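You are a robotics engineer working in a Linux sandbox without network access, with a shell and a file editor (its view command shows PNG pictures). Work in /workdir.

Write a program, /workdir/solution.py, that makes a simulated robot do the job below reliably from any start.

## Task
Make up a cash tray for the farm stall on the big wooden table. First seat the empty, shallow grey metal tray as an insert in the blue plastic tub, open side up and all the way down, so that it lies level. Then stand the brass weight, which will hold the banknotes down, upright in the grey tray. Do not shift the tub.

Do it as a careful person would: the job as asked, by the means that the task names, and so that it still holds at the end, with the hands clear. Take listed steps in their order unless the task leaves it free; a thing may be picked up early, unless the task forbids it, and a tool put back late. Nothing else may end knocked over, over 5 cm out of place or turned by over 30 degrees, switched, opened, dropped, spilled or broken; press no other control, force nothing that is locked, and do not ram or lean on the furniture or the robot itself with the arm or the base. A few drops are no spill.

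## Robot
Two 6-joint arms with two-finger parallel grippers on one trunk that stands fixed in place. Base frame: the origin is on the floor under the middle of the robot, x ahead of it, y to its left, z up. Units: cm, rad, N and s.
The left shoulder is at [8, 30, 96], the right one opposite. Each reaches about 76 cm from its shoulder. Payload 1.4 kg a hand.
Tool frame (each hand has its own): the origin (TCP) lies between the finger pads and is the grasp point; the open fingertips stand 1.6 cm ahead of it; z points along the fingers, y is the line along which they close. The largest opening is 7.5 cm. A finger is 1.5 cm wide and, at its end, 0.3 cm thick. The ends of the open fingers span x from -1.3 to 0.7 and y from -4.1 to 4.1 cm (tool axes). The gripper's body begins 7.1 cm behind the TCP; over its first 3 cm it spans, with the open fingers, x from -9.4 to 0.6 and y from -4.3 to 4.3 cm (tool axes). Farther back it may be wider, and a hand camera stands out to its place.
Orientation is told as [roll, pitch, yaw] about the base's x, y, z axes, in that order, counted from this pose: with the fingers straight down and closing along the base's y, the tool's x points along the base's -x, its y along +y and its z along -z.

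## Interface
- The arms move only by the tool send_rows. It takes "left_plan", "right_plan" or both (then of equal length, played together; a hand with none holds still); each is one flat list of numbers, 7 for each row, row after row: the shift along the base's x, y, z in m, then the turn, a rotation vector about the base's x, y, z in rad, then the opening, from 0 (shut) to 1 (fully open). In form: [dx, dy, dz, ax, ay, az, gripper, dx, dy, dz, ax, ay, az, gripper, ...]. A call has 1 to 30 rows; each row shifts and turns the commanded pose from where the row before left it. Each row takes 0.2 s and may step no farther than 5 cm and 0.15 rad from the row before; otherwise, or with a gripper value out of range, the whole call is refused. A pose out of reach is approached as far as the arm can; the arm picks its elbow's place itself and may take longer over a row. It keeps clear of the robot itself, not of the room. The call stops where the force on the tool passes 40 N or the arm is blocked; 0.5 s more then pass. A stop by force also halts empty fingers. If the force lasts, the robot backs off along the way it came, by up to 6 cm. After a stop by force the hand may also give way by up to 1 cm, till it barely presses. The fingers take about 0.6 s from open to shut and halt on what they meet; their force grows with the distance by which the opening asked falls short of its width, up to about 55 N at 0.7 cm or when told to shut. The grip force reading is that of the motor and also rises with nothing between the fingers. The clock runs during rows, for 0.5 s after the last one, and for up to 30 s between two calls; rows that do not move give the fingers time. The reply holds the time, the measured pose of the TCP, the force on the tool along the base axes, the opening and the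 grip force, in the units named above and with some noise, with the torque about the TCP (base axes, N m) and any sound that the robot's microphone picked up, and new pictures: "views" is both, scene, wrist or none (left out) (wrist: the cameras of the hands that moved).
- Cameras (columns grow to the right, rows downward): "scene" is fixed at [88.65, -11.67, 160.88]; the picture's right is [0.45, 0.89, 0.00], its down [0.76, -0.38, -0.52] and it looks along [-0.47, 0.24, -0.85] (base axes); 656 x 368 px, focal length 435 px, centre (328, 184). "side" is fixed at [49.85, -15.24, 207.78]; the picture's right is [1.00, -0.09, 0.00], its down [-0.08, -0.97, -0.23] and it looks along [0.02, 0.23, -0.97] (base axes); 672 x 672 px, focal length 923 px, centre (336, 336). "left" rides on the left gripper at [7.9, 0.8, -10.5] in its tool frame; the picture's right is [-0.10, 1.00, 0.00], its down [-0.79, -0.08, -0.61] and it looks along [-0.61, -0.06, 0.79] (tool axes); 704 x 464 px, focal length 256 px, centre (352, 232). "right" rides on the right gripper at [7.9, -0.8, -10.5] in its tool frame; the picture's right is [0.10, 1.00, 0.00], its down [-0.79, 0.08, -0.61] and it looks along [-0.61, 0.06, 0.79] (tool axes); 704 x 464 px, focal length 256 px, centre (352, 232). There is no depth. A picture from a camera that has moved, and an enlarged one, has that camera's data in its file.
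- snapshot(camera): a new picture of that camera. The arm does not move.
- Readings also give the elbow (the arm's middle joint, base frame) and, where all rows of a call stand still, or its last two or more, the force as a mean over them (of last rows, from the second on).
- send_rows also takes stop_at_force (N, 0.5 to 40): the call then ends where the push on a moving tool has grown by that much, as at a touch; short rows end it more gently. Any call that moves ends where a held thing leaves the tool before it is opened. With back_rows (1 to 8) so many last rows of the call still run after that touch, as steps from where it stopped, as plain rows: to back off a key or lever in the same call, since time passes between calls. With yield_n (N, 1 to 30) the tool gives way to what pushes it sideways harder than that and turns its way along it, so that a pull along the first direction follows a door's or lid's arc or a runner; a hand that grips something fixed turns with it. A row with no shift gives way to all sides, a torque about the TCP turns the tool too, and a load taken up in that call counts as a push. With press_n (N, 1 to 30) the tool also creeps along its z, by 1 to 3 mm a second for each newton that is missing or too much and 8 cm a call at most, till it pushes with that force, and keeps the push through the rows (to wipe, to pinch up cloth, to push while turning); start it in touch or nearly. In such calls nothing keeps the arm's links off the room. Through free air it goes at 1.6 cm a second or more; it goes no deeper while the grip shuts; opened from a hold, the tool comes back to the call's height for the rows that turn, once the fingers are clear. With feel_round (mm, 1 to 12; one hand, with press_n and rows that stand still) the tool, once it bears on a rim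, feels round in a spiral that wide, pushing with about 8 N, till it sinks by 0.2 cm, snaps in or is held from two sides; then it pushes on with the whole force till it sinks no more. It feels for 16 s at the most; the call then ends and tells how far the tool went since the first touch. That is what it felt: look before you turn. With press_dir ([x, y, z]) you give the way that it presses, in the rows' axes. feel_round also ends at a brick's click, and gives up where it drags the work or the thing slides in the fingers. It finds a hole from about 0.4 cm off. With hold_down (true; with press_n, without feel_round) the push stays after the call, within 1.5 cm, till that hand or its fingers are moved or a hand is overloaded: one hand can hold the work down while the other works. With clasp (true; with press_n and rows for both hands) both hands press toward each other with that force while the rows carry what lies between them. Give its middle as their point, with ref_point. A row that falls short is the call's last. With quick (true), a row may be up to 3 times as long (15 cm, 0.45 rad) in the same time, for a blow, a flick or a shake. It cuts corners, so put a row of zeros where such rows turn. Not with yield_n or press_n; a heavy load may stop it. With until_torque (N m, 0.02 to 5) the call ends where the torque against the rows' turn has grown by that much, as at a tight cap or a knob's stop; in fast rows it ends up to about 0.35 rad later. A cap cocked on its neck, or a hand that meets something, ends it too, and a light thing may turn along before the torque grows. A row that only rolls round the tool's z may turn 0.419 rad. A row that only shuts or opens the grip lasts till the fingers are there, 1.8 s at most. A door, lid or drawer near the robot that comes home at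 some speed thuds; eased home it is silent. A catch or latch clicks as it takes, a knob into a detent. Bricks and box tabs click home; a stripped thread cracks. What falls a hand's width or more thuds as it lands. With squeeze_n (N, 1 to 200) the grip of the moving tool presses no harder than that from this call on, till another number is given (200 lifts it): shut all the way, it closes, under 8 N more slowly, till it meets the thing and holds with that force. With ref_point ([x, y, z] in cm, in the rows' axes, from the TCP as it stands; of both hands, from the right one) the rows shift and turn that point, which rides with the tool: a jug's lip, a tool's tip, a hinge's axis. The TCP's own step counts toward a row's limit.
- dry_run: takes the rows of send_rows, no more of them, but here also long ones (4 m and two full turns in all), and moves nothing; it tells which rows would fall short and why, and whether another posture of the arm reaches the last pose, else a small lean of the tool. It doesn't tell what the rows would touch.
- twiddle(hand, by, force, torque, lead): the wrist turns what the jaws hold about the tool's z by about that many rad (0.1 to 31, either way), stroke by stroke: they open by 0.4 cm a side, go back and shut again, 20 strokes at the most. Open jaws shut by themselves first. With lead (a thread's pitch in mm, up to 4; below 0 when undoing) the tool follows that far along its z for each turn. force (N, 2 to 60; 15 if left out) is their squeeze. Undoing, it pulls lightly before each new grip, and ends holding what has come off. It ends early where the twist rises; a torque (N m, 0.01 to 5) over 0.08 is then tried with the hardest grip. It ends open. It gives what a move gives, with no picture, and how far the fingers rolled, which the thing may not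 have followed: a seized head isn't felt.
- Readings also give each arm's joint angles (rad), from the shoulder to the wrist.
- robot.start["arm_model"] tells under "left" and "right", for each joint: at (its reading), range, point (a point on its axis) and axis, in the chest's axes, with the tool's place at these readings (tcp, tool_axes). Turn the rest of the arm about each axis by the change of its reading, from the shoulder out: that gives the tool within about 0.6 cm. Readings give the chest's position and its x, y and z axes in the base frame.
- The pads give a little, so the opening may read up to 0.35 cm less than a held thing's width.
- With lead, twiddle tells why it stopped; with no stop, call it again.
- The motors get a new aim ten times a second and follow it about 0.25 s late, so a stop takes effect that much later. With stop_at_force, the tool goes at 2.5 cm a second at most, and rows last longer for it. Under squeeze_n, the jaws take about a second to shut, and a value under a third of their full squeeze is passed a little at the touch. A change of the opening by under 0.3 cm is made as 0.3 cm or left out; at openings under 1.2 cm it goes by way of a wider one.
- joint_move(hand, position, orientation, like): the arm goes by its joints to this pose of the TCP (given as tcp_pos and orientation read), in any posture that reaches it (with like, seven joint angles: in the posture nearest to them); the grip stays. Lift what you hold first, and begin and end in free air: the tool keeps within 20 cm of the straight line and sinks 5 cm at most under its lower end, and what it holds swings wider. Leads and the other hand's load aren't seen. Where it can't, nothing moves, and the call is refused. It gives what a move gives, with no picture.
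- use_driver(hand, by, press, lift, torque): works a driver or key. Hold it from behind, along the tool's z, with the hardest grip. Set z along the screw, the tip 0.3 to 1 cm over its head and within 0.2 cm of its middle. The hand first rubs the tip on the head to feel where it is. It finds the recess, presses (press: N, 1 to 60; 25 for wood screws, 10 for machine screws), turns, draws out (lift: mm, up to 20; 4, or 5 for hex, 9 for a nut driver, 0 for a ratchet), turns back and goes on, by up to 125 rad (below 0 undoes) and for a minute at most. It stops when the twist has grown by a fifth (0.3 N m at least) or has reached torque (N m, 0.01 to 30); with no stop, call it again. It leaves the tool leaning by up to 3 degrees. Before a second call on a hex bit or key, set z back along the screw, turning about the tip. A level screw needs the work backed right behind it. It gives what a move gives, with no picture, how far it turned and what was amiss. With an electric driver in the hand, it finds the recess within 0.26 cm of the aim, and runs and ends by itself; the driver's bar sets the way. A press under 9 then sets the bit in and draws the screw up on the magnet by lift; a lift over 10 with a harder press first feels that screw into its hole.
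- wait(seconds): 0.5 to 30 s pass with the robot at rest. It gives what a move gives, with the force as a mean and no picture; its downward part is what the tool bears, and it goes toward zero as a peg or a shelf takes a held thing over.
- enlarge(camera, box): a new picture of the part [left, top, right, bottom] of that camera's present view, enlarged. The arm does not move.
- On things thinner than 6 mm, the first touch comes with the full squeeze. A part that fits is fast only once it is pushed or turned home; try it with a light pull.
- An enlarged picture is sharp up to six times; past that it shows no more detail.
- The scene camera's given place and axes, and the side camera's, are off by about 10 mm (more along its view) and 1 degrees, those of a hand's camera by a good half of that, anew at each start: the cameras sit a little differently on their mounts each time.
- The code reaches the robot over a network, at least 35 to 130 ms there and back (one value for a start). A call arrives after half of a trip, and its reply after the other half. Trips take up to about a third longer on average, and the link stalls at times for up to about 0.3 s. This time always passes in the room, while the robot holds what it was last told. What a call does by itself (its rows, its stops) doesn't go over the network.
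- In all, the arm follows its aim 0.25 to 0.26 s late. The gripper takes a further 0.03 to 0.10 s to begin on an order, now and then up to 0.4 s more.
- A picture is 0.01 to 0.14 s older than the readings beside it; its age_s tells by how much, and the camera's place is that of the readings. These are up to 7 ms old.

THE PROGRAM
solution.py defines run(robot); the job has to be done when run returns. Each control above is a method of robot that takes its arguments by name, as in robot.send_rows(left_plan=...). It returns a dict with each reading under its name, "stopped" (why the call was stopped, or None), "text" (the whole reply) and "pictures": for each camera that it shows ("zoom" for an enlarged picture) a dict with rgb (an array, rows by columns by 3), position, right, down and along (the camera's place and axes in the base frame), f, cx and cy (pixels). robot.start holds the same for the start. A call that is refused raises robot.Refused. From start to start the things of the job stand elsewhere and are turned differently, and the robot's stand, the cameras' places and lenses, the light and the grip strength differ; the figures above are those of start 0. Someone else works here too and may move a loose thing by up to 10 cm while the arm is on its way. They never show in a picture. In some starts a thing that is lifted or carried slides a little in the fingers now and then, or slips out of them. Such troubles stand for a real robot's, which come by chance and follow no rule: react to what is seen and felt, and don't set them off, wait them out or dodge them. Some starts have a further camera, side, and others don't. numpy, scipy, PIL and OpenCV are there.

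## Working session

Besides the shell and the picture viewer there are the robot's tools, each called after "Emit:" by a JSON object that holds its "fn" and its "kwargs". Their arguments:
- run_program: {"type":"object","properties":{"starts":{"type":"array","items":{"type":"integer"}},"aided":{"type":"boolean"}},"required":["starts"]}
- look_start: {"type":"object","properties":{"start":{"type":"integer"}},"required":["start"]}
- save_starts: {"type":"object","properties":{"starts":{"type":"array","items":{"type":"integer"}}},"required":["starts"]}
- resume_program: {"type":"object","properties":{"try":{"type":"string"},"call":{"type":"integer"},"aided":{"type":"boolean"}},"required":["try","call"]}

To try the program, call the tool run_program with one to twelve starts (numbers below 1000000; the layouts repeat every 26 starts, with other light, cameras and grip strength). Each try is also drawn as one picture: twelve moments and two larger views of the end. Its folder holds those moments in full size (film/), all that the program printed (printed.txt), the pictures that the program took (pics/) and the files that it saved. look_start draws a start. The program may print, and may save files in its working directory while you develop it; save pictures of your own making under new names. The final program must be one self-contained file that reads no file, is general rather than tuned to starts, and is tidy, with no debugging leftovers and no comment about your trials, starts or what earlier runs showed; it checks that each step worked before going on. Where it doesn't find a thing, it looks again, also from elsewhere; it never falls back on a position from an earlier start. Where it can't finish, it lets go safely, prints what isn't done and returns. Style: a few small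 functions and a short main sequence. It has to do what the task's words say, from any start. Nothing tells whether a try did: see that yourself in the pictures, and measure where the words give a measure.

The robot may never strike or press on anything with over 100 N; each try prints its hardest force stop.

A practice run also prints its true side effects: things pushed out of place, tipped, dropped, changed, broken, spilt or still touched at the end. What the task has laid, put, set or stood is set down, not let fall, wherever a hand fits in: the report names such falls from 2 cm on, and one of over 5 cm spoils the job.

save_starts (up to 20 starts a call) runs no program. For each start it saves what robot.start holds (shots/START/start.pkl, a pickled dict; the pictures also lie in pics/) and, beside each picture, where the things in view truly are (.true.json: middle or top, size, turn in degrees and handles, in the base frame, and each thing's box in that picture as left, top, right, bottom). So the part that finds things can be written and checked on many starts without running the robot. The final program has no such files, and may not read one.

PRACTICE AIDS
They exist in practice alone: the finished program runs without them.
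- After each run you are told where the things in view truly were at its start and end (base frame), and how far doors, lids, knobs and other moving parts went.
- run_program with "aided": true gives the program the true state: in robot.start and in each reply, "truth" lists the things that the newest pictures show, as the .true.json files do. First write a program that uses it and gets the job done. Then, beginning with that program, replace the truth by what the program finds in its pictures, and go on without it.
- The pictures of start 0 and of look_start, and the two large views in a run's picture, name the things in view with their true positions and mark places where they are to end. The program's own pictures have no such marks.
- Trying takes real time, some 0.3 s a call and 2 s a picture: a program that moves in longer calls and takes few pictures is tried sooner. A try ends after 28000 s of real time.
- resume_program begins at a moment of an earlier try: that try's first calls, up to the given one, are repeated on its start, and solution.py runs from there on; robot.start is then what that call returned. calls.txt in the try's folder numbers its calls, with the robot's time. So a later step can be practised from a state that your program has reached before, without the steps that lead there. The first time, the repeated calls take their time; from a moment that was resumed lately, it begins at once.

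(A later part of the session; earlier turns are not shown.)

View /tmp/m.png

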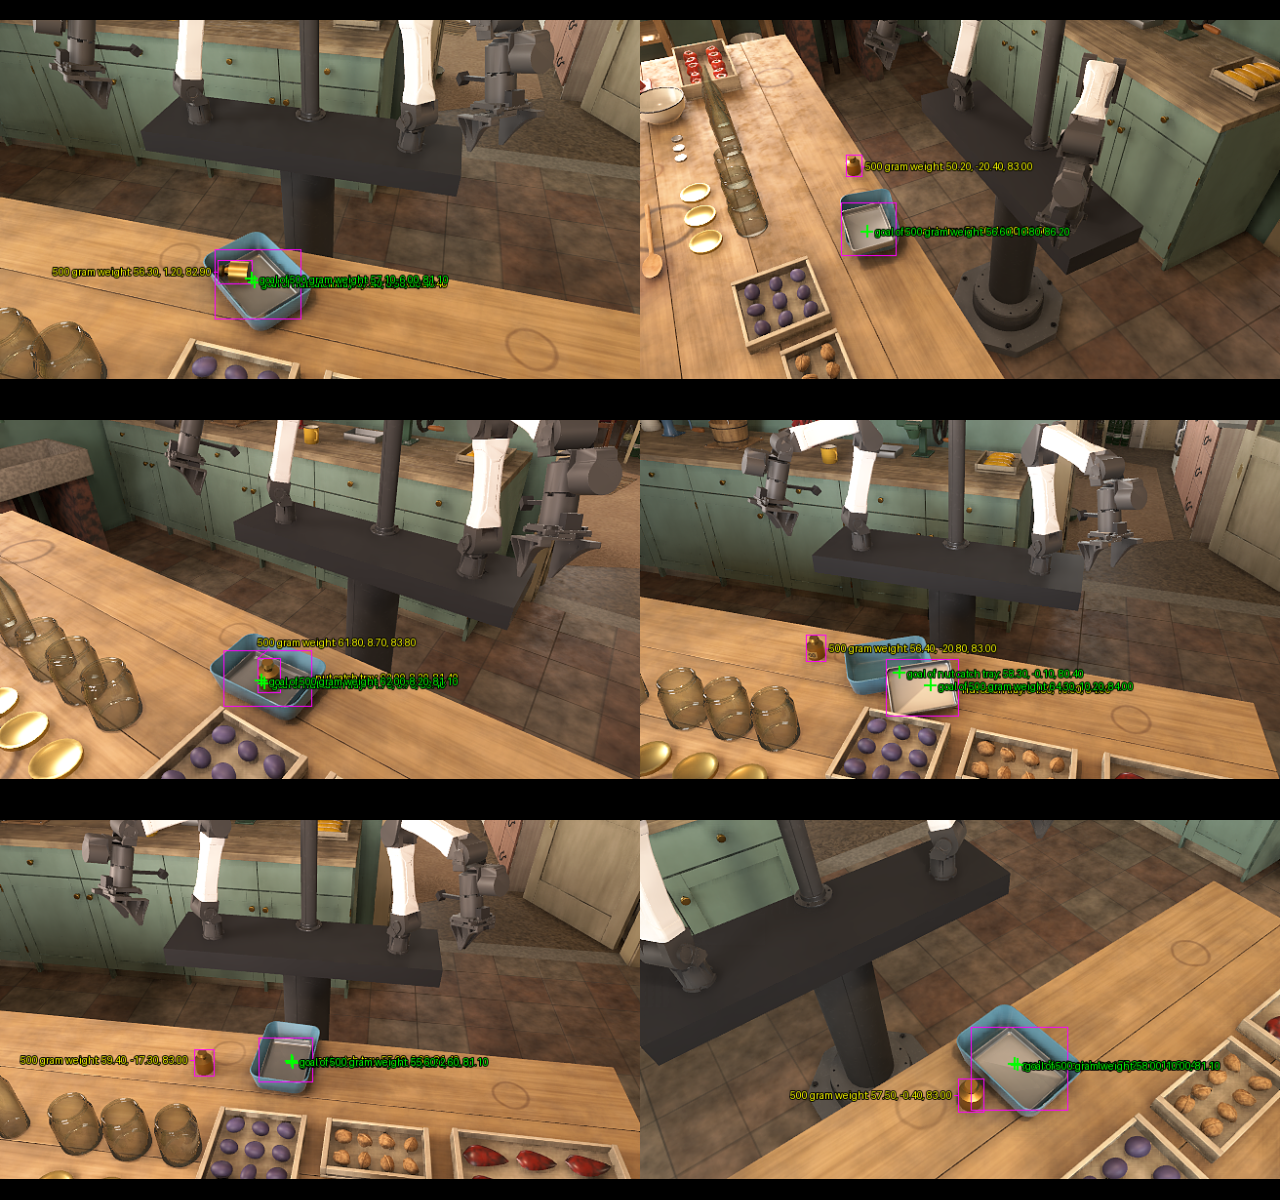

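```bash
cd /workdir; wc -l dev/core.py; cat dev/core.py | sed -n 1,520p
```

```text
1018 dev/core.py
"""Seat the grey tray in the blue tub, then stand the brass weight in the tray.

The things are found by colour and placed exactly by fitting their outlines to edges in the pictures.
The same fit tells where a hand truly is, and what it holds, so each approach is corrected as it goes.
Lengths are in cm, and poses are 4 x 4 matrices in the base frame.
"""
import itertools
from collections import namedtuple
from functools import partial
from operator import itemgetter

import cv2
import numpy as np
from scipy.spatial.transform import Rotation

DEG = np.pi / 180
UP = np.array([0.0, 0.0, 1.0])
TABLE = 80.0
CARRY = TABLE + 8.0  # height of a carried thing's foot

# A shape is made of convex parts, each a stack of rounded rectangles: (height, half length, half width, corner radius).
SHAPES = {
    "tub": [[(0.0, 8.3, 5.3, 1.5), (0.4, 8.9, 5.9, 2.1), (5.5, 10.0, 7.0, 2.6)]],
    "tray": [[(0.0, 7.0, 5.0, 0.5), (0.45, 7.3, 5.3, 0.8), (1.85, 7.5, 5.5, 1.2), (2.0, 7.4, 5.4, 1.1)]],
    "weight": [[(0.0, 2.15, 2.15, 2.15), (3.65, 2.15, 2.15, 2.15), (4.3, 0.8, 0.8, 0.8)],
               [(4.9, 0.8, 0.8, 0.8), (5.2, 1.2, 1.2, 1.2), (5.95, 1.05, 1.05, 1.05)]],
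}
KNOB = np.array([0.0, 0.0, 5.55])
WALL = 0.25
RIM = {"tub": WALL, "tray": 0.12}  # how far inside its outer edge the near rim shows
FLOOR = {"tub": 0.4, "tray": 0.35}
ORDER = list(SHAPES)
GOES_IN = {"tray": "tub", "weight": "tray"}
# Ranges of log(red / green) and log(green / blue), counted from those of the table's wood.
HUES = {"tub": [(-9.0, -0.29), (-9.0, -0.22)], "tray": [(-0.28, -0.06), (-0.5, -0.11)], "weight": [(-0.1, 0.27), (0.17, 9.0)]}

# Cuts through a finger, in the tool frame: (z, least x, greatest x, thickness).
FINGER = [(1.6, -0.8, 0.6, 0.18), (-0.7, -2.6, 0.6, 0.45), (-3.7, -5.0, 0.6, 1.6), (-6.6, -9.4, 0.6, 2.7)]
CAMERA = np.array([8.5, 0.0, -11.5])
FULLY_OPEN = 7.5
# Finger openings for coming to a thing on the table, for one in the tub, and the range read while it is held.
Jaws = namedtuple("Jaws", "wide narrow least most")
HOVER = {"tray": (6.0, 2.3), "weight": (7.5, 4.5)}  # heights over the grasp from which the hand looks on its way down
JAWS = {"tray": Jaws(3.2, 0.9, 0.1, 0.7), "weight": Jaws(FULLY_OPEN, 5.8, 1.2, 4.8)}

# How far a pose may stray from where it is expected: x, y, z and the turns about them.
FIRM = np.repeat([1e-3, 1e-5], 3)
RESTING = np.array([0.5, 0.5, 1e-3, 1e-5, 1e-5, 2.5 * DEG])
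LOOSE = np.repeat([0.6, 4 * DEG], 3)
TAKEN = {"tray": np.repeat([0.4, 3 * DEG], 3), "weight": np.repeat([0.4, 0.4 * DEG], 3)}
HELD = {"tray": np.array([0.1, 0.04, 0.1, 0.6 * DEG, 2 * DEG, 0.6 * DEG]), "weight": TAKEN["weight"]}
FIXED_CAMERA = np.repeat([1.2, 0.9 * DEG], 3)
HAND_CAMERA = np.repeat([0.6, 0.6 * DEG], 3)
HAND_UNSEEN = np.repeat([1.2, 4 * DEG], 3)
HAND_SEEN = np.repeat([0.7, 2.5 * DEG], 3)
LEAST_SHAKE = np.repeat([0.9, 2 * DEG], 3)


class Trouble(Exception):
    """A step did not work out."""


class Moved(Trouble):
    """A thing is no longer where it stood."""


class Dropped(Trouble):
    """A thing has left the fingers."""


# ---------------------------------------------------------------- geometry

def frame(position=(0, 0, 0), axes=np.eye(3)):
    pose = np.eye(4)
    pose[:3, :3], pose[:3, 3] = axes, position
    return pose


def turn(rotvec):
    return Rotation.from_rotvec(rotvec).as_matrix()


def tool_axes(yaw, lean, tilt=0.0):
    """Fingers down, leant forward in their own plane, tilted across it, and turned about the vertical."""
    return Rotation.from_euler("ZXY", [yaw, tilt, -lean]).as_matrix() * [-1, 1, -1]


def apply(pose, points):
    return points @ pose[..., :3, :3].swapaxes(-1, -2) + pose[..., None, :3, 3]


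def nudged(pose, step):
    return frame(pose[:3, 3] + step[:3], turn(step[3:]) @ pose[:3, :3])


def gap(pose, origin):
    """The shift and the turn that lead from the origin to the pose."""
    return np.r_[pose[:3, 3] - origin[:3, 3], Rotation.from_matrix(pose[:3, :3] @ origin[:3, :3].T).as_rotvec()]


def raised(pose, height):
    return frame(height * UP) @ pose


def lying(pose):
    return pose[2, 2] < 0.5


def standing(pose, height):
    """The pose made level, at this height."""
    return frame([*pose[:2, 3], height], turn(np.arctan2(pose[1, 0], pose[0, 0]) * UP))


def ring(z, a, b, r):
    angle = (np.arange(4)[:, None] * 90 + np.linspace(0, 90, 7)) * DEG
    x = np.array([[1], [-1], [-1], [1]]) * (a - r) + r * np.cos(angle)
    y = np.array([[1], [1], [-1], [-1]]) * (b - r) + r * np.sin(angle)
    return np.c_[x.ravel(), y.ravel(), np.full(x.size, z)]


def box(xs, ys, zs):
    return np.array(list(itertools.product(xs, ys, zs)), float)


def ball(centre, radius):
    return centre + radius * np.r_[np.eye(3), -np.eye(3), box(*[(-0.6, 0.6)] * 3)]


def spread(corners, spacing=0.5):
    """Evenly spaced points on a closed line, and the line's direction at each."""
    corners = np.r_[corners, corners[:1]]
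    run = np.r_[0, np.cumsum(np.linalg.norm(np.diff(corners, axis=0), axis=1))]
    places = np.arange(0, run[-1], spacing) + np.array([[-0.1], [0], [0.1]])
    before, points, after = np.stack([np.interp(places % run[-1], run, c) for c in corners.T], -1)
    return points, after - before


def depth_inside(name, points, rounding=1.0):
    """How far points, given in a shape's frame, lie inside the outer face of its side wall."""
    heights, *sizes = (np.array(SHAPES[name][0]) * [1, 1, 1, rounding]).T
    a, b, r = (np.interp(points[..., 2], heights, size) for size in sizes)
    dx, dy = np.abs(points[..., 0]) - a + r, np.abs(points[..., 1]) - b + r
    return r - np.hypot(np.maximum(dx, 0), np.maximum(dy, 0)) - np.minimum(np.maximum(dx, dy), 0)


def over(holder, pose):
    """Whether a pose lies within a holder's rim, seen from above."""
    return depth_inside(holder.name, apply(np.linalg.inv(holder.pose), pose[:3, 3] + 6 * UP))[0] > 0


def distance_to(thing, points):
    """The distance of points from a thing's walls, whose corners count as square on the outside."""
    points = apply(np.linalg.inv(thing.pose), points)
    depth = depth_inside(thing.name, points)
    beside = np.maximum(depth - WALL, -depth_inside(thing.name, points, 0)) if thing.name in FLOOR else -depth
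    return np.hypot(np.maximum(beside, 0), np.maximum(points[..., 2] - SHAPES[thing.name][-1][-1][0], 0))


def finger_parts(opening):
    return [np.vstack([box((x0, x1), side * (opening / 2 + np.array([0, thick])), [z]) for z, x0, x1, thick in cuts])
            for side in (1, -1) for cuts in zip(FINGER, FINGER[1:])]


def hand_parts(opening):
    return finger_parts(opening) + [box((-9.5, 0.9), (-4.6, 4.6), (-6.6, -9.0))]


def hand_skin(opening):
    """Points on the edges of the fingers, the gripper's body and the camera, in the tool frame."""
    z, back, front, thick = np.transpose([FINGER[0], FINGER[-1]])
    y = opening / 2 + thick
    finger = spread(np.r_[np.c_[front, y, z], np.c_[back, y, z][::-1]])[0]
    body = spread(np.array([(0.9, 4.6, -6.6), (0.9, -4.6, -6.6), (-9.5, -4.6, -6.6), (-9.5, 4.6, -6.6)]), 1.5)[0]
    return np.r_[finger, finger * [1, -1, 1], body, box(range(8), [0], [-11.2]), ball(CAMERA, 2.1)]


# ---------------------------------------------------------------- seeing

class Belief:
    """A pose that pictures may correct. With a parent, it is expected to move along with that."""

    def __init__(self, pose, sigma, name=None, parts=None):
        self.pose, self.sigma, self.name, self.parent, self.grasp = pose, sigma, name, None, None
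        self.parts = parts or [np.vstack([ring(*cut) for cut in part]) for part in SHAPES.get(name, [])]


def camera_pose(picture):
    axes = np.c_[picture["right"], picture["down"], picture["along"]]
    return frame(picture["position"], Rotation.from_matrix(axes).as_matrix())


class View:
    """A picture, whose camera rides at `mount` on the pose `carrier`."""

    def __init__(self, picture, carrier, mount=np.eye(4)):
        self.carrier, self.mount = carrier, mount
        self.f, self.centre = picture["f"], np.array([picture["cx"], picture["cy"]]) - 0.5
        light = np.log(cv2.GaussianBlur(picture["rgb"].astype(np.float32), (0, 0), 1.0) + 10)
        self.colour = np.dstack([-np.diff(light), light[..., 1]])  # the two hues, and brightness
        self.free = np.zeros(light.shape[:2], np.uint8)
        self.free[3:-3, 3:-3] = 1

    @property
    def camera(self):
        return self.carrier.pose @ self.mount

    def project(self, points):
        local = apply(np.linalg.inv(self.camera), points)
        return self.f * local[..., :2] / np.maximum(local[..., 2:], 0.1) + self.centre, local[..., 2]

    def blank(self, parts, margin):
        """Leave out what these convex parts cover."""
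        for part in parts:
            pixels, depth = self.project(part)
            if (depth > 1).sum() > 2:
                hull = cv2.convexHull(pixels[depth > 1].astype(np.int32))
                cv2.fillConvexPoly(self.free, hull, 0)
                cv2.polylines(self.free, [hull], True, 0, int(2 * margin * self.f / max(depth.max(), 10)) + 1)

    def top_view(self, height):
        """Hues and brightness on GRID at this height, counted from the wood's; NaN where it is not seen."""
        pixels = self.project(GRID + height * UP)[0]
        colour = np.where(sample(self.free, pixels)[..., None] > 0, sample(self.colour, pixels), np.nan)
        middle = colour[(abs(GRID[..., 0] - 62) < 12) & (abs(GRID[..., 1]) < 45) & ~np.isnan(colour[..., 0])]
        return colour - (np.median(middle, axis=0) if len(middle) else np.nan)


CELL = 0.5
GRID = np.stack(np.meshgrid(np.arange(32, 88, CELL), np.arange(-72, 72, CELL), TABLE, indexing="ij"), -1)[:, :, 0]


def sample(layer, pixels):
    pixels = pixels.astype(np.float32)
    return cv2.remap(layer, pixels[..., 0], pixels[..., 1], cv2.INTER_LINEAR, borderMode=cv2.BORDER_REPLICATE)


def footprint(name, yaw, margin):
    """A thing's outline from above, grown by the margin, in cells of GRID."""
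    cells = np.arange(-15, 15.1, CELL)
    points = box(cells, cells, [1.85 if name == "weight" else 9]) @ turn(yaw * UP)
    return (depth_inside(name, points) > -margin).reshape(len(cells), -1).astype(np.float32)


def guesses(view, name, count=3):
    """The poses on the table where a patch of the thing's colour and size stands out most."""
    hues, (least, most) = view.top_view({"tub": 4.0, "tray": 1.5, "weight": 3.0}[name])[..., :2], np.transpose(HUES[name])
    alike = ((hues > least) & (hues < most)).all(2).astype(np.float32)
    yaws = [0.0] if name == "weight" else np.arange(0, 180, 7.5) * DEG
    scores = []
    for yaw in yaws:
        inner, outer = footprint(name, yaw, 0), footprint(name, yaw, 2.5) - footprint(name, yaw, 0.7)
        scores.append(cv2.filter2D(alike, -1, inner / inner.sum() - outer / outer.sum(), borderType=cv2.BORDER_CONSTANT))
    scores = np.array(scores)
    for _ in range(count):
        k, i, j = np.unravel_index(scores.argmax(), scores.shape)
        if scores[k, i, j] > 0.3:
            yield frame(GRID[i, j], turn(yaws[k] * UP)), scores[k, i, j]
        scores[:, np.linalg.norm(GRID - GRID[i, j], axis=2) < 5] = 0


def postures(name, pose):
    """The ways in which a thing that seems to stand at this pose may have come to rest after a fall."""
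    level = [turn(yaw * UP)[:, 0] for yaw in np.arange(0, 360, 30 if name == "weight" else 90) * DEG]
    if name == "weight":
        return [pose] + [pose @ frame(2.15 * UP, turn(90 * DEG * axis)) @ frame(-2.5 * UP) for axis in level]
    return [pose] + [pose @ frame(height * UP, turn(angle * DEG * axis)) for axis in level for height, angle in ((1.5, 14), (3, 28))]


def hidden_by(thing, points, eye):
    """Which of the points a thing covers, seen from the eye."""
    points, eye = np.split(apply(np.linalg.inv(thing.pose), np.vstack([points, eye])), [-1])
    top = SHAPES[thing.name][0][-1]
    rays = (eye - points) / np.linalg.norm(eye - points, axis=1, keepdims=True)
    path = points[:, None] + np.arange(0.5, 20, 0.35)[:, None] * rays[:, None]
    near = (np.abs(path - top[0] / 2 * UP) < [top[1] + 1.6, top[2] + 1.6, top[0] / 2]).all(2)
    depth = depth_inside(thing.name, path[near])
    near[near] = (depth > -0.2) & ((depth < 0.4) | (path[near][:, 2] < 0.4))
    return near.any(1)


def outline(view, thing, others):
    """A thing's visible edge points (in its frame), their normals in the picture, and how much brightness counts."""
    eye, lines, hulls = view.camera[:3, 3], [], []
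    for part in thing.parts:
        pixels, depth = view.project(apply(thing.pose, part))
        if (depth > 1).sum() < 4:
            return [], [], []
        part, pixels = part[depth > 1], pixels[depth > 1].astype(np.float32)
        order = cv2.convexHull(pixels, returnPoints=False)[:, 0]
        lines.append(spread(part[order]))
        hulls.append(pixels[order])
    if thing.name in FLOOR:  # the near half of the rim shows against the inside
        z, *sizes = SHAPES[thing.name][0][-1]
        points, ways = spread(ring(z, *np.subtract(sizes, RIM[thing.name])))
        sight = apply(np.linalg.inv(thing.pose), eye) - points
        near = (np.cross(ways, UP) * sight).sum(1) > 0.3 * np.linalg.norm(ways, axis=1) * np.linalg.norm(sight, axis=1)
        lines.append((points[near], ways[near]))
    source = np.concatenate([np.full(len(line[0]), i) for i, line in enumerate(lines)])
    points, ways = (np.vstack(column) for column in zip(*lines))
    pixels, ahead = view.project(apply(thing.pose, np.array([points, points + ways])))[0]
    normals = (ahead - pixels)[:, ::-1] * [1, -1] / (np.linalg.norm(ahead - pixels, axis=1, keepdims=True) + 1e-9)
    seen = sample(view.free, pixels[None])[0] > 0
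    for i, hull in enumerate(hulls if len(hulls) > 1 else []):
        seen &= (source == i) | [cv2.pointPolygonTest(hull, tuple(p), False) < 0 for p in pixels + 2 * normals]
    for other in others:
        if other is not thing and seen.any():
            seen[seen] = ~hidden_by(other, apply(thing.pose, points[seen]), eye)
    shade = np.where((source < len(hulls)) & (thing.name in SHAPES), 0.12, 0.4)
    return points[seen], normals[seen], shade[seen]


def nearest_edges(view, pixels, normals, shade, reach):
    """For each point, the offset and the clearness (0 to 1) of the best edge within about `reach` pixels."""
    half = int(min(2 * reach.max(), 70)) + 4
    offsets = np.arange(-half, half + 1)
    line = pixels[:, None] + offsets[:, None] * normals[:, None]
    colour = sum(sample(view.colour, line + (normals[:, ::-1] * [k, -k])[:, None]) for k in (-2, 0, 2)) / 3
    step = colour[:, 3:] - colour[:, :-3]
    step = np.hypot(step[..., :2].sum(2), shade[:, None] * step[..., 2]) * sample(view.free, line)[:, 1:-2]
    before, here, after = step[:, :-2], step[:, 1:-1], step[:, 2:]
    peak = (here >= before) & (here > after)
    place = offsets[2:-3] + 0.5 + peak * 0.5 * (before - after) / np.minimum(before + after - 2 * here, -1e-6)
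    clear = peak * here ** 2 / (here ** 2 + 0.1 ** 2)
    best = np.arange(len(pixels)), (clear * np.exp(-0.5 * (place / reach[:, None]) ** 2)).argmax(1)
    return place[best], clear[best]


def leverage(pose, points, directions):
    """How a small shift and turn of a pose move points that ride on it, along these directions."""
    return np.c_[directions, np.cross(points - pose[:3, 3], directions)]


def edge_terms(view, thing, edges, reach):
    """Least-squares terms that pull an outline onto the picture's edges, and how well each point sits."""
    points, normals, shade = edges
    points = apply(thing.pose, points)
    pixels, depth = view.project(points)
    scale = view.f / np.maximum(depth, 1)
    offset, clear = nearest_edges(view, pixels, normals, shade, np.maximum(reach * scale, 1.5))
    miss = offset / scale
    trust = 0.7 * np.sqrt(clear / (1 + (2 * miss / reach) ** 2)) / np.hypot(0.1 + reach / 2, 1.5 / scale)
    pulls = np.c_[normals, -(normals * (pixels - view.centre)).sum(1) / view.f] @ view.camera[:3, :3].T * trust[:, None]
    slopes = {thing: leverage(thing.pose, points, pulls), view.carrier: -leverage(view.carrier.pose, points, pulls)}
    return (slopes, miss * trust), clear * np.exp(-0.5 * (miss / np.hypot(0.1, 1 / scale)) ** 2)


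def prior_terms(belief, homes):
    """Least-squares terms that hold a pose near where it is expected, and what its straying costs."""
    miss, slopes = gap(homes[belief], belief.pose), {belief: np.eye(6)}
    if belief.parent in homes:  # a held thing slides about the grasp point, along the tool's axes
        tool, axes = belief.parent.pose, belief.parent.pose[:3, :3].T
        gripped = belief.pose @ np.linalg.inv(homes[belief]) @ homes[belief.parent]
        miss = (gap(tool, gripped).reshape(2, 3) @ axes.T).ravel()
        slopes = {key: sign * np.r_[leverage(key.pose, tool[:3, 3], axes), np.c_[0 * axes, axes]]
                  for key, sign in ((belief, 1), (belief.parent, -1))}
    surprise = 1 + ((miss / belief.sigma) ** 2).sum() / 12
    trust = np.diag(1 / belief.sigma) / np.sqrt(surprise)
    return ({key: trust @ slope for key, slope in slopes.items()}, trust @ miss), 6 * np.log(surprise)


def settle(views, things, homes, screens):
    """Move the things and the cameras till the outlines lie on edges; gives a score and each outline's support."""
    for reach in (1.5, 0.9, 0.45, 0.2):
        outlines = {(view, thing): outline(view, thing, things + screens) for view in views for thing in things}
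        for _ in range(3):
            found = {key: edge_terms(*key, edges, reach) for key, edges in outlines.items() if len(edges[0])}
            priors = [prior_terms(belief, homes) for belief in homes]
            terms = [term for term, _ in priors + list(found.values())]
            J = np.vstack([np.hstack([slopes.get(b, np.zeros((len(miss), 6))) for b in homes]) for slopes, miss in terms])
            steps = np.linalg.solve(J.T @ J, J.T @ np.concatenate([miss for _, miss in terms]))
            for belief, step in zip(homes, steps.reshape(-1, 6)):
                belief.pose = nudged(belief.pose, step)
    support = {key: sits for key, (_, sits) in found.items()}
    return sum((sits - 0.3).sum() for sits in support.values()) - sum(cost for _, cost in priors), support


def refine(views, things, tries, screens=()):
    """Settle several times, each time with another pose shaken, and keep the best outcome. Screens only hide things."""
    homes = {belief: belief.pose for belief in [view.carrier for view in views] + things}
    shaky = itertools.cycle([belief for belief in homes if belief.sigma is not FIRM and belief.sigma is not RESTING])
    noise, best = np.random.default_rng(0), (-np.inf, {}, homes)
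    for _ in range(tries):
        score, support = settle(views, things, homes, list(screens))
        if score > best[0]:
            best = score, support, {belief: belief.pose for belief in homes}
        shaken = next(shaky)
        shake = noise.normal(size=6) * np.maximum(shaken.sigma, LEAST_SHAKE) * (shaken.sigma > FIRM)
        move = nudged(homes[shaken], shake) @ np.linalg.inv(best[2][shaken])
        for belief, pose in best[2].items():
            belief.pose = move @ pose if shaken in (belief, belief.parent) else pose
    for belief, pose in best[2].items():
        belief.pose = pose
    return best[1]


def sureness(support, thing, views):
    """The share of a thing's visible outline that lies on edges, and the number of its points."""
    sits = np.concatenate([support.get((view, thing), []) for view in views])
    return sits.sum() / (len(sits) + 4), len(sits)


# ---------------------------------------------------------------- arms

class Arm:
    """One arm. It tracks its commanded pose (aim), its read pose, and how the true pose differs from that."""

    def __init__(self, robot, name):
        self.robot, self.name = robot, name
        self.base = np.add(robot.start["chest position"], robot.start["arm_model"][name]["point"][0]) * [1, 1, 0]
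        self.base[2] = robot.start["chest position"][2]
        self.side = np.sign(self.base[1])
        self.note(robot.start)
        self.aim, self.opening, self.held = self.read, FULLY_OPEN, None
        self.shift, self.twist, self.seen_at, self.origin = np.eye(4), np.eye(4), None, None
        self.mount = self.given_mount = np.linalg.inv(self.read) @ camera_pose(robot.start["pictures"][name])

    def note(self, reply):
        axes = Rotation.from_euler("xyz", reply[self.name + "_orientation"]).as_matrix() @ tool_axes(0, 0)
        self.read = frame(reply[self.name + "_tcp_pos"], axes)
        self.width, self.elbow = reply[self.name + "_opening"], np.array(reply[self.name + "_elbow"])

    @property
    def pose(self):
        return self.shift @ self.read @ self.twist

    @property
    def sigma(self):
        """The farther the hand has gone since it was placed by sight, the less sure its pose is."""
        if self.seen_at is None:
            return HAND_UNSEEN
        distance, angle = np.linalg.norm(gap(self.read, self.seen_at).reshape(2, 3), axis=1)
        return HAND_SEEN * min(0.3 + distance / 30 + angle / 1.5, 1)

    def as_read(self, pose):
        return np.linalg.inv(self.shift) @ pose @ self.twist.T

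    def learn(self, true_pose):
        self.shift = frame(true_pose[:3, 3] - self.read[:3, 3])
        self.twist, self.seen_at = frame(axes=self.read[:3, :3].T @ true_pose[:3, :3]), self.read

    def parts(self):
        """Convex parts that cover the hand and the forearm, in the base frame."""
        wrist, out, pitch = self.wrist(self.pose)
        link = frame(self.base + wrist, tool_axes(np.arctan2(out[1], out[0]), pitch))
        motor, joint = (apply(link, box(xs, (-3.5, 3.5), zs)) for xs, zs in (((-9.5, 3), (-4, 3.5)), ((-3, 4), (-11, 0))))
        neck = np.r_[ball(np.array([-4.4, 0, -9]), 3.3), ball(np.array([-4.4, 0, -16]), 3.3)]
        camera = np.r_[ball(CAMERA, 2.1), ball(np.array([-1, 0, -12]), 1)]
        parts = [apply(self.pose, part) for part in hand_parts(self.width) + [neck, camera]]
        return parts + [motor, np.r_[joint, ball(self.elbow, 5)]]

    def wrist(self, poses):
        """For these tool poses: the wrist's place from the base, the level direction of that, and the wrist's pitch."""
        place = apply(poses, np.array([[-4.4, 0, -16.65]]))[..., 0, :] - self.base
        out = place * [1, 1, 0] / np.linalg.norm(place[..., :2], axis=-1, keepdims=True)
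        return place, out, np.arctan2((poses[..., :3, 2] * out).sum(-1), -poses[..., 2, 2])

    def margin(self, poses):
        """By about how many cm read poses lie inside the arm's reach and the range of its wrist."""
        upper, fore, x = 26.4, 25.2, poses[..., :3, 0]
        wrist, out, pitch = self.wrist(poses)
        r, h = (wrist * out).sum(-1) - 2 - 7.4 * np.sin(pitch), wrist[..., 2] + 7.4 * np.cos(pitch)
        span = np.hypot(r, h)
        slope = np.arctan2(r, h) + np.arccos(np.clip((fore ** 2 + span ** 2 - upper ** 2) / (2 * fore * span), -1, 1))
        roll = np.arccos(np.clip(-(x * (out * np.cos(pitch)[..., None] + UP * np.sin(pitch)[..., None])).sum(-1), -1, 1))
        return np.minimum.reduce([upper + fore - span, 20 * (slope + pitch - 1.365), 20 * (2.06 - roll)])

    def polar(self, pose):
        """A pose as bearing, radius and height from the arm's base, yaw from that bearing, lean and tilt."""
        x, y, z = pose[:3, 3] - self.base
        bearing = np.arctan2(y, x)
        yaw, tilt, pitch = Rotation.from_matrix(turn(-bearing * UP) @ pose[:3, :3] * [-1, 1, -1]).as_euler("ZXY")
        return np.array([bearing, np.hypot(x, y), z, yaw, -pitch, tilt])

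    def from_polar(self, bearing, radius, z, yaw, lean, tilt):
        """The inverse of polar, drawn in toward the base or leant forward as far as reach demands."""
        for give in np.arange(0, 15, 0.25):
            for r, leant in ((radius - give, lean), (radius, lean + 3 * DEG * give)):
                pose = frame(self.base + [r * np.cos(bearing), r * np.sin(bearing), z], tool_axes(bearing + yaw, leant, tilt))
                if self.margin(pose) > 0.2:
                    return pose
        raise Trouble(f"the {self.name} arm cannot reach the pose")

    def send(self, aims, **options):
        for first in range(0, len(aims), 30):
            rows = []
            for aim in aims[first:first + 30]:
                step, self.aim = gap(aim, self.aim), aim
                rows += [*step[:3] / 100, *step[3:], self.opening / FULLY_OPEN]
            reply = self.robot.send_rows(**{self.name + "_plan": [float(value) for value in rows]}, **options)
            self.note(reply)
            if reply["stopped"]:
                self.aim = self.read
            if self.held and (self.width < JAWS[self.held.name].least or "left the tool" in (reply["stopped"] or "")):
                name, self.held = self.held.name, None
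                raise Dropped(f"the {name} slipped out of the fingers")
            if reply["stopped"]:
                raise Trouble(reply["stopped"])

    def glide(self, aim, pace):
        """Lead the aim round the arm's base to a new one, by at most `pace` cm a row."""
        start, end = self.polar(self.aim), self.polar(aim)
        for count in range(1, 200):
            aims = [self.from_polar(*values) for values in np.linspace(start, end, count + 1)[1:]]
            steps = np.array([gap(b, a) for a, b in zip([self.aim] + aims, aims)]).reshape(-1, 2, 3)
            if (np.linalg.norm(steps, axis=2) <= [pace, 0.035 * pace]).all():
                return self.send(aims)
        raise Trouble(f"the {self.name} arm has no smooth way to the pose")

    def move(self, pose, pace=1.0, rounds=3):
        """Bring the true tool pose here. The aim keeps its lead over the reading, which makes up for sag."""
        goal = self.as_read(pose)
        for _ in range(rounds):
            if (np.linalg.norm(gap(goal, self.read).reshape(2, 3), axis=1) < [0.18, 0.8 * DEG]).all():
                break
            swing = turn((self.polar(goal)[0] - self.polar(self.read)[0]) * UP)
            lead = gap(self.aim, self.read).reshape(2, 3) @ swing.T
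            most = np.array([[3.5, 3.5, 7.5], [0.2] * 3] if self.held else [[1.0, 1.0, 1.5], [0.04] * 3])
            self.glide(nudged(goal, np.clip(lead, np.maximum(-most, [-9, -9, -1.2]), most).ravel()), pace)

    def grip(self, opening, squeeze=200):
```

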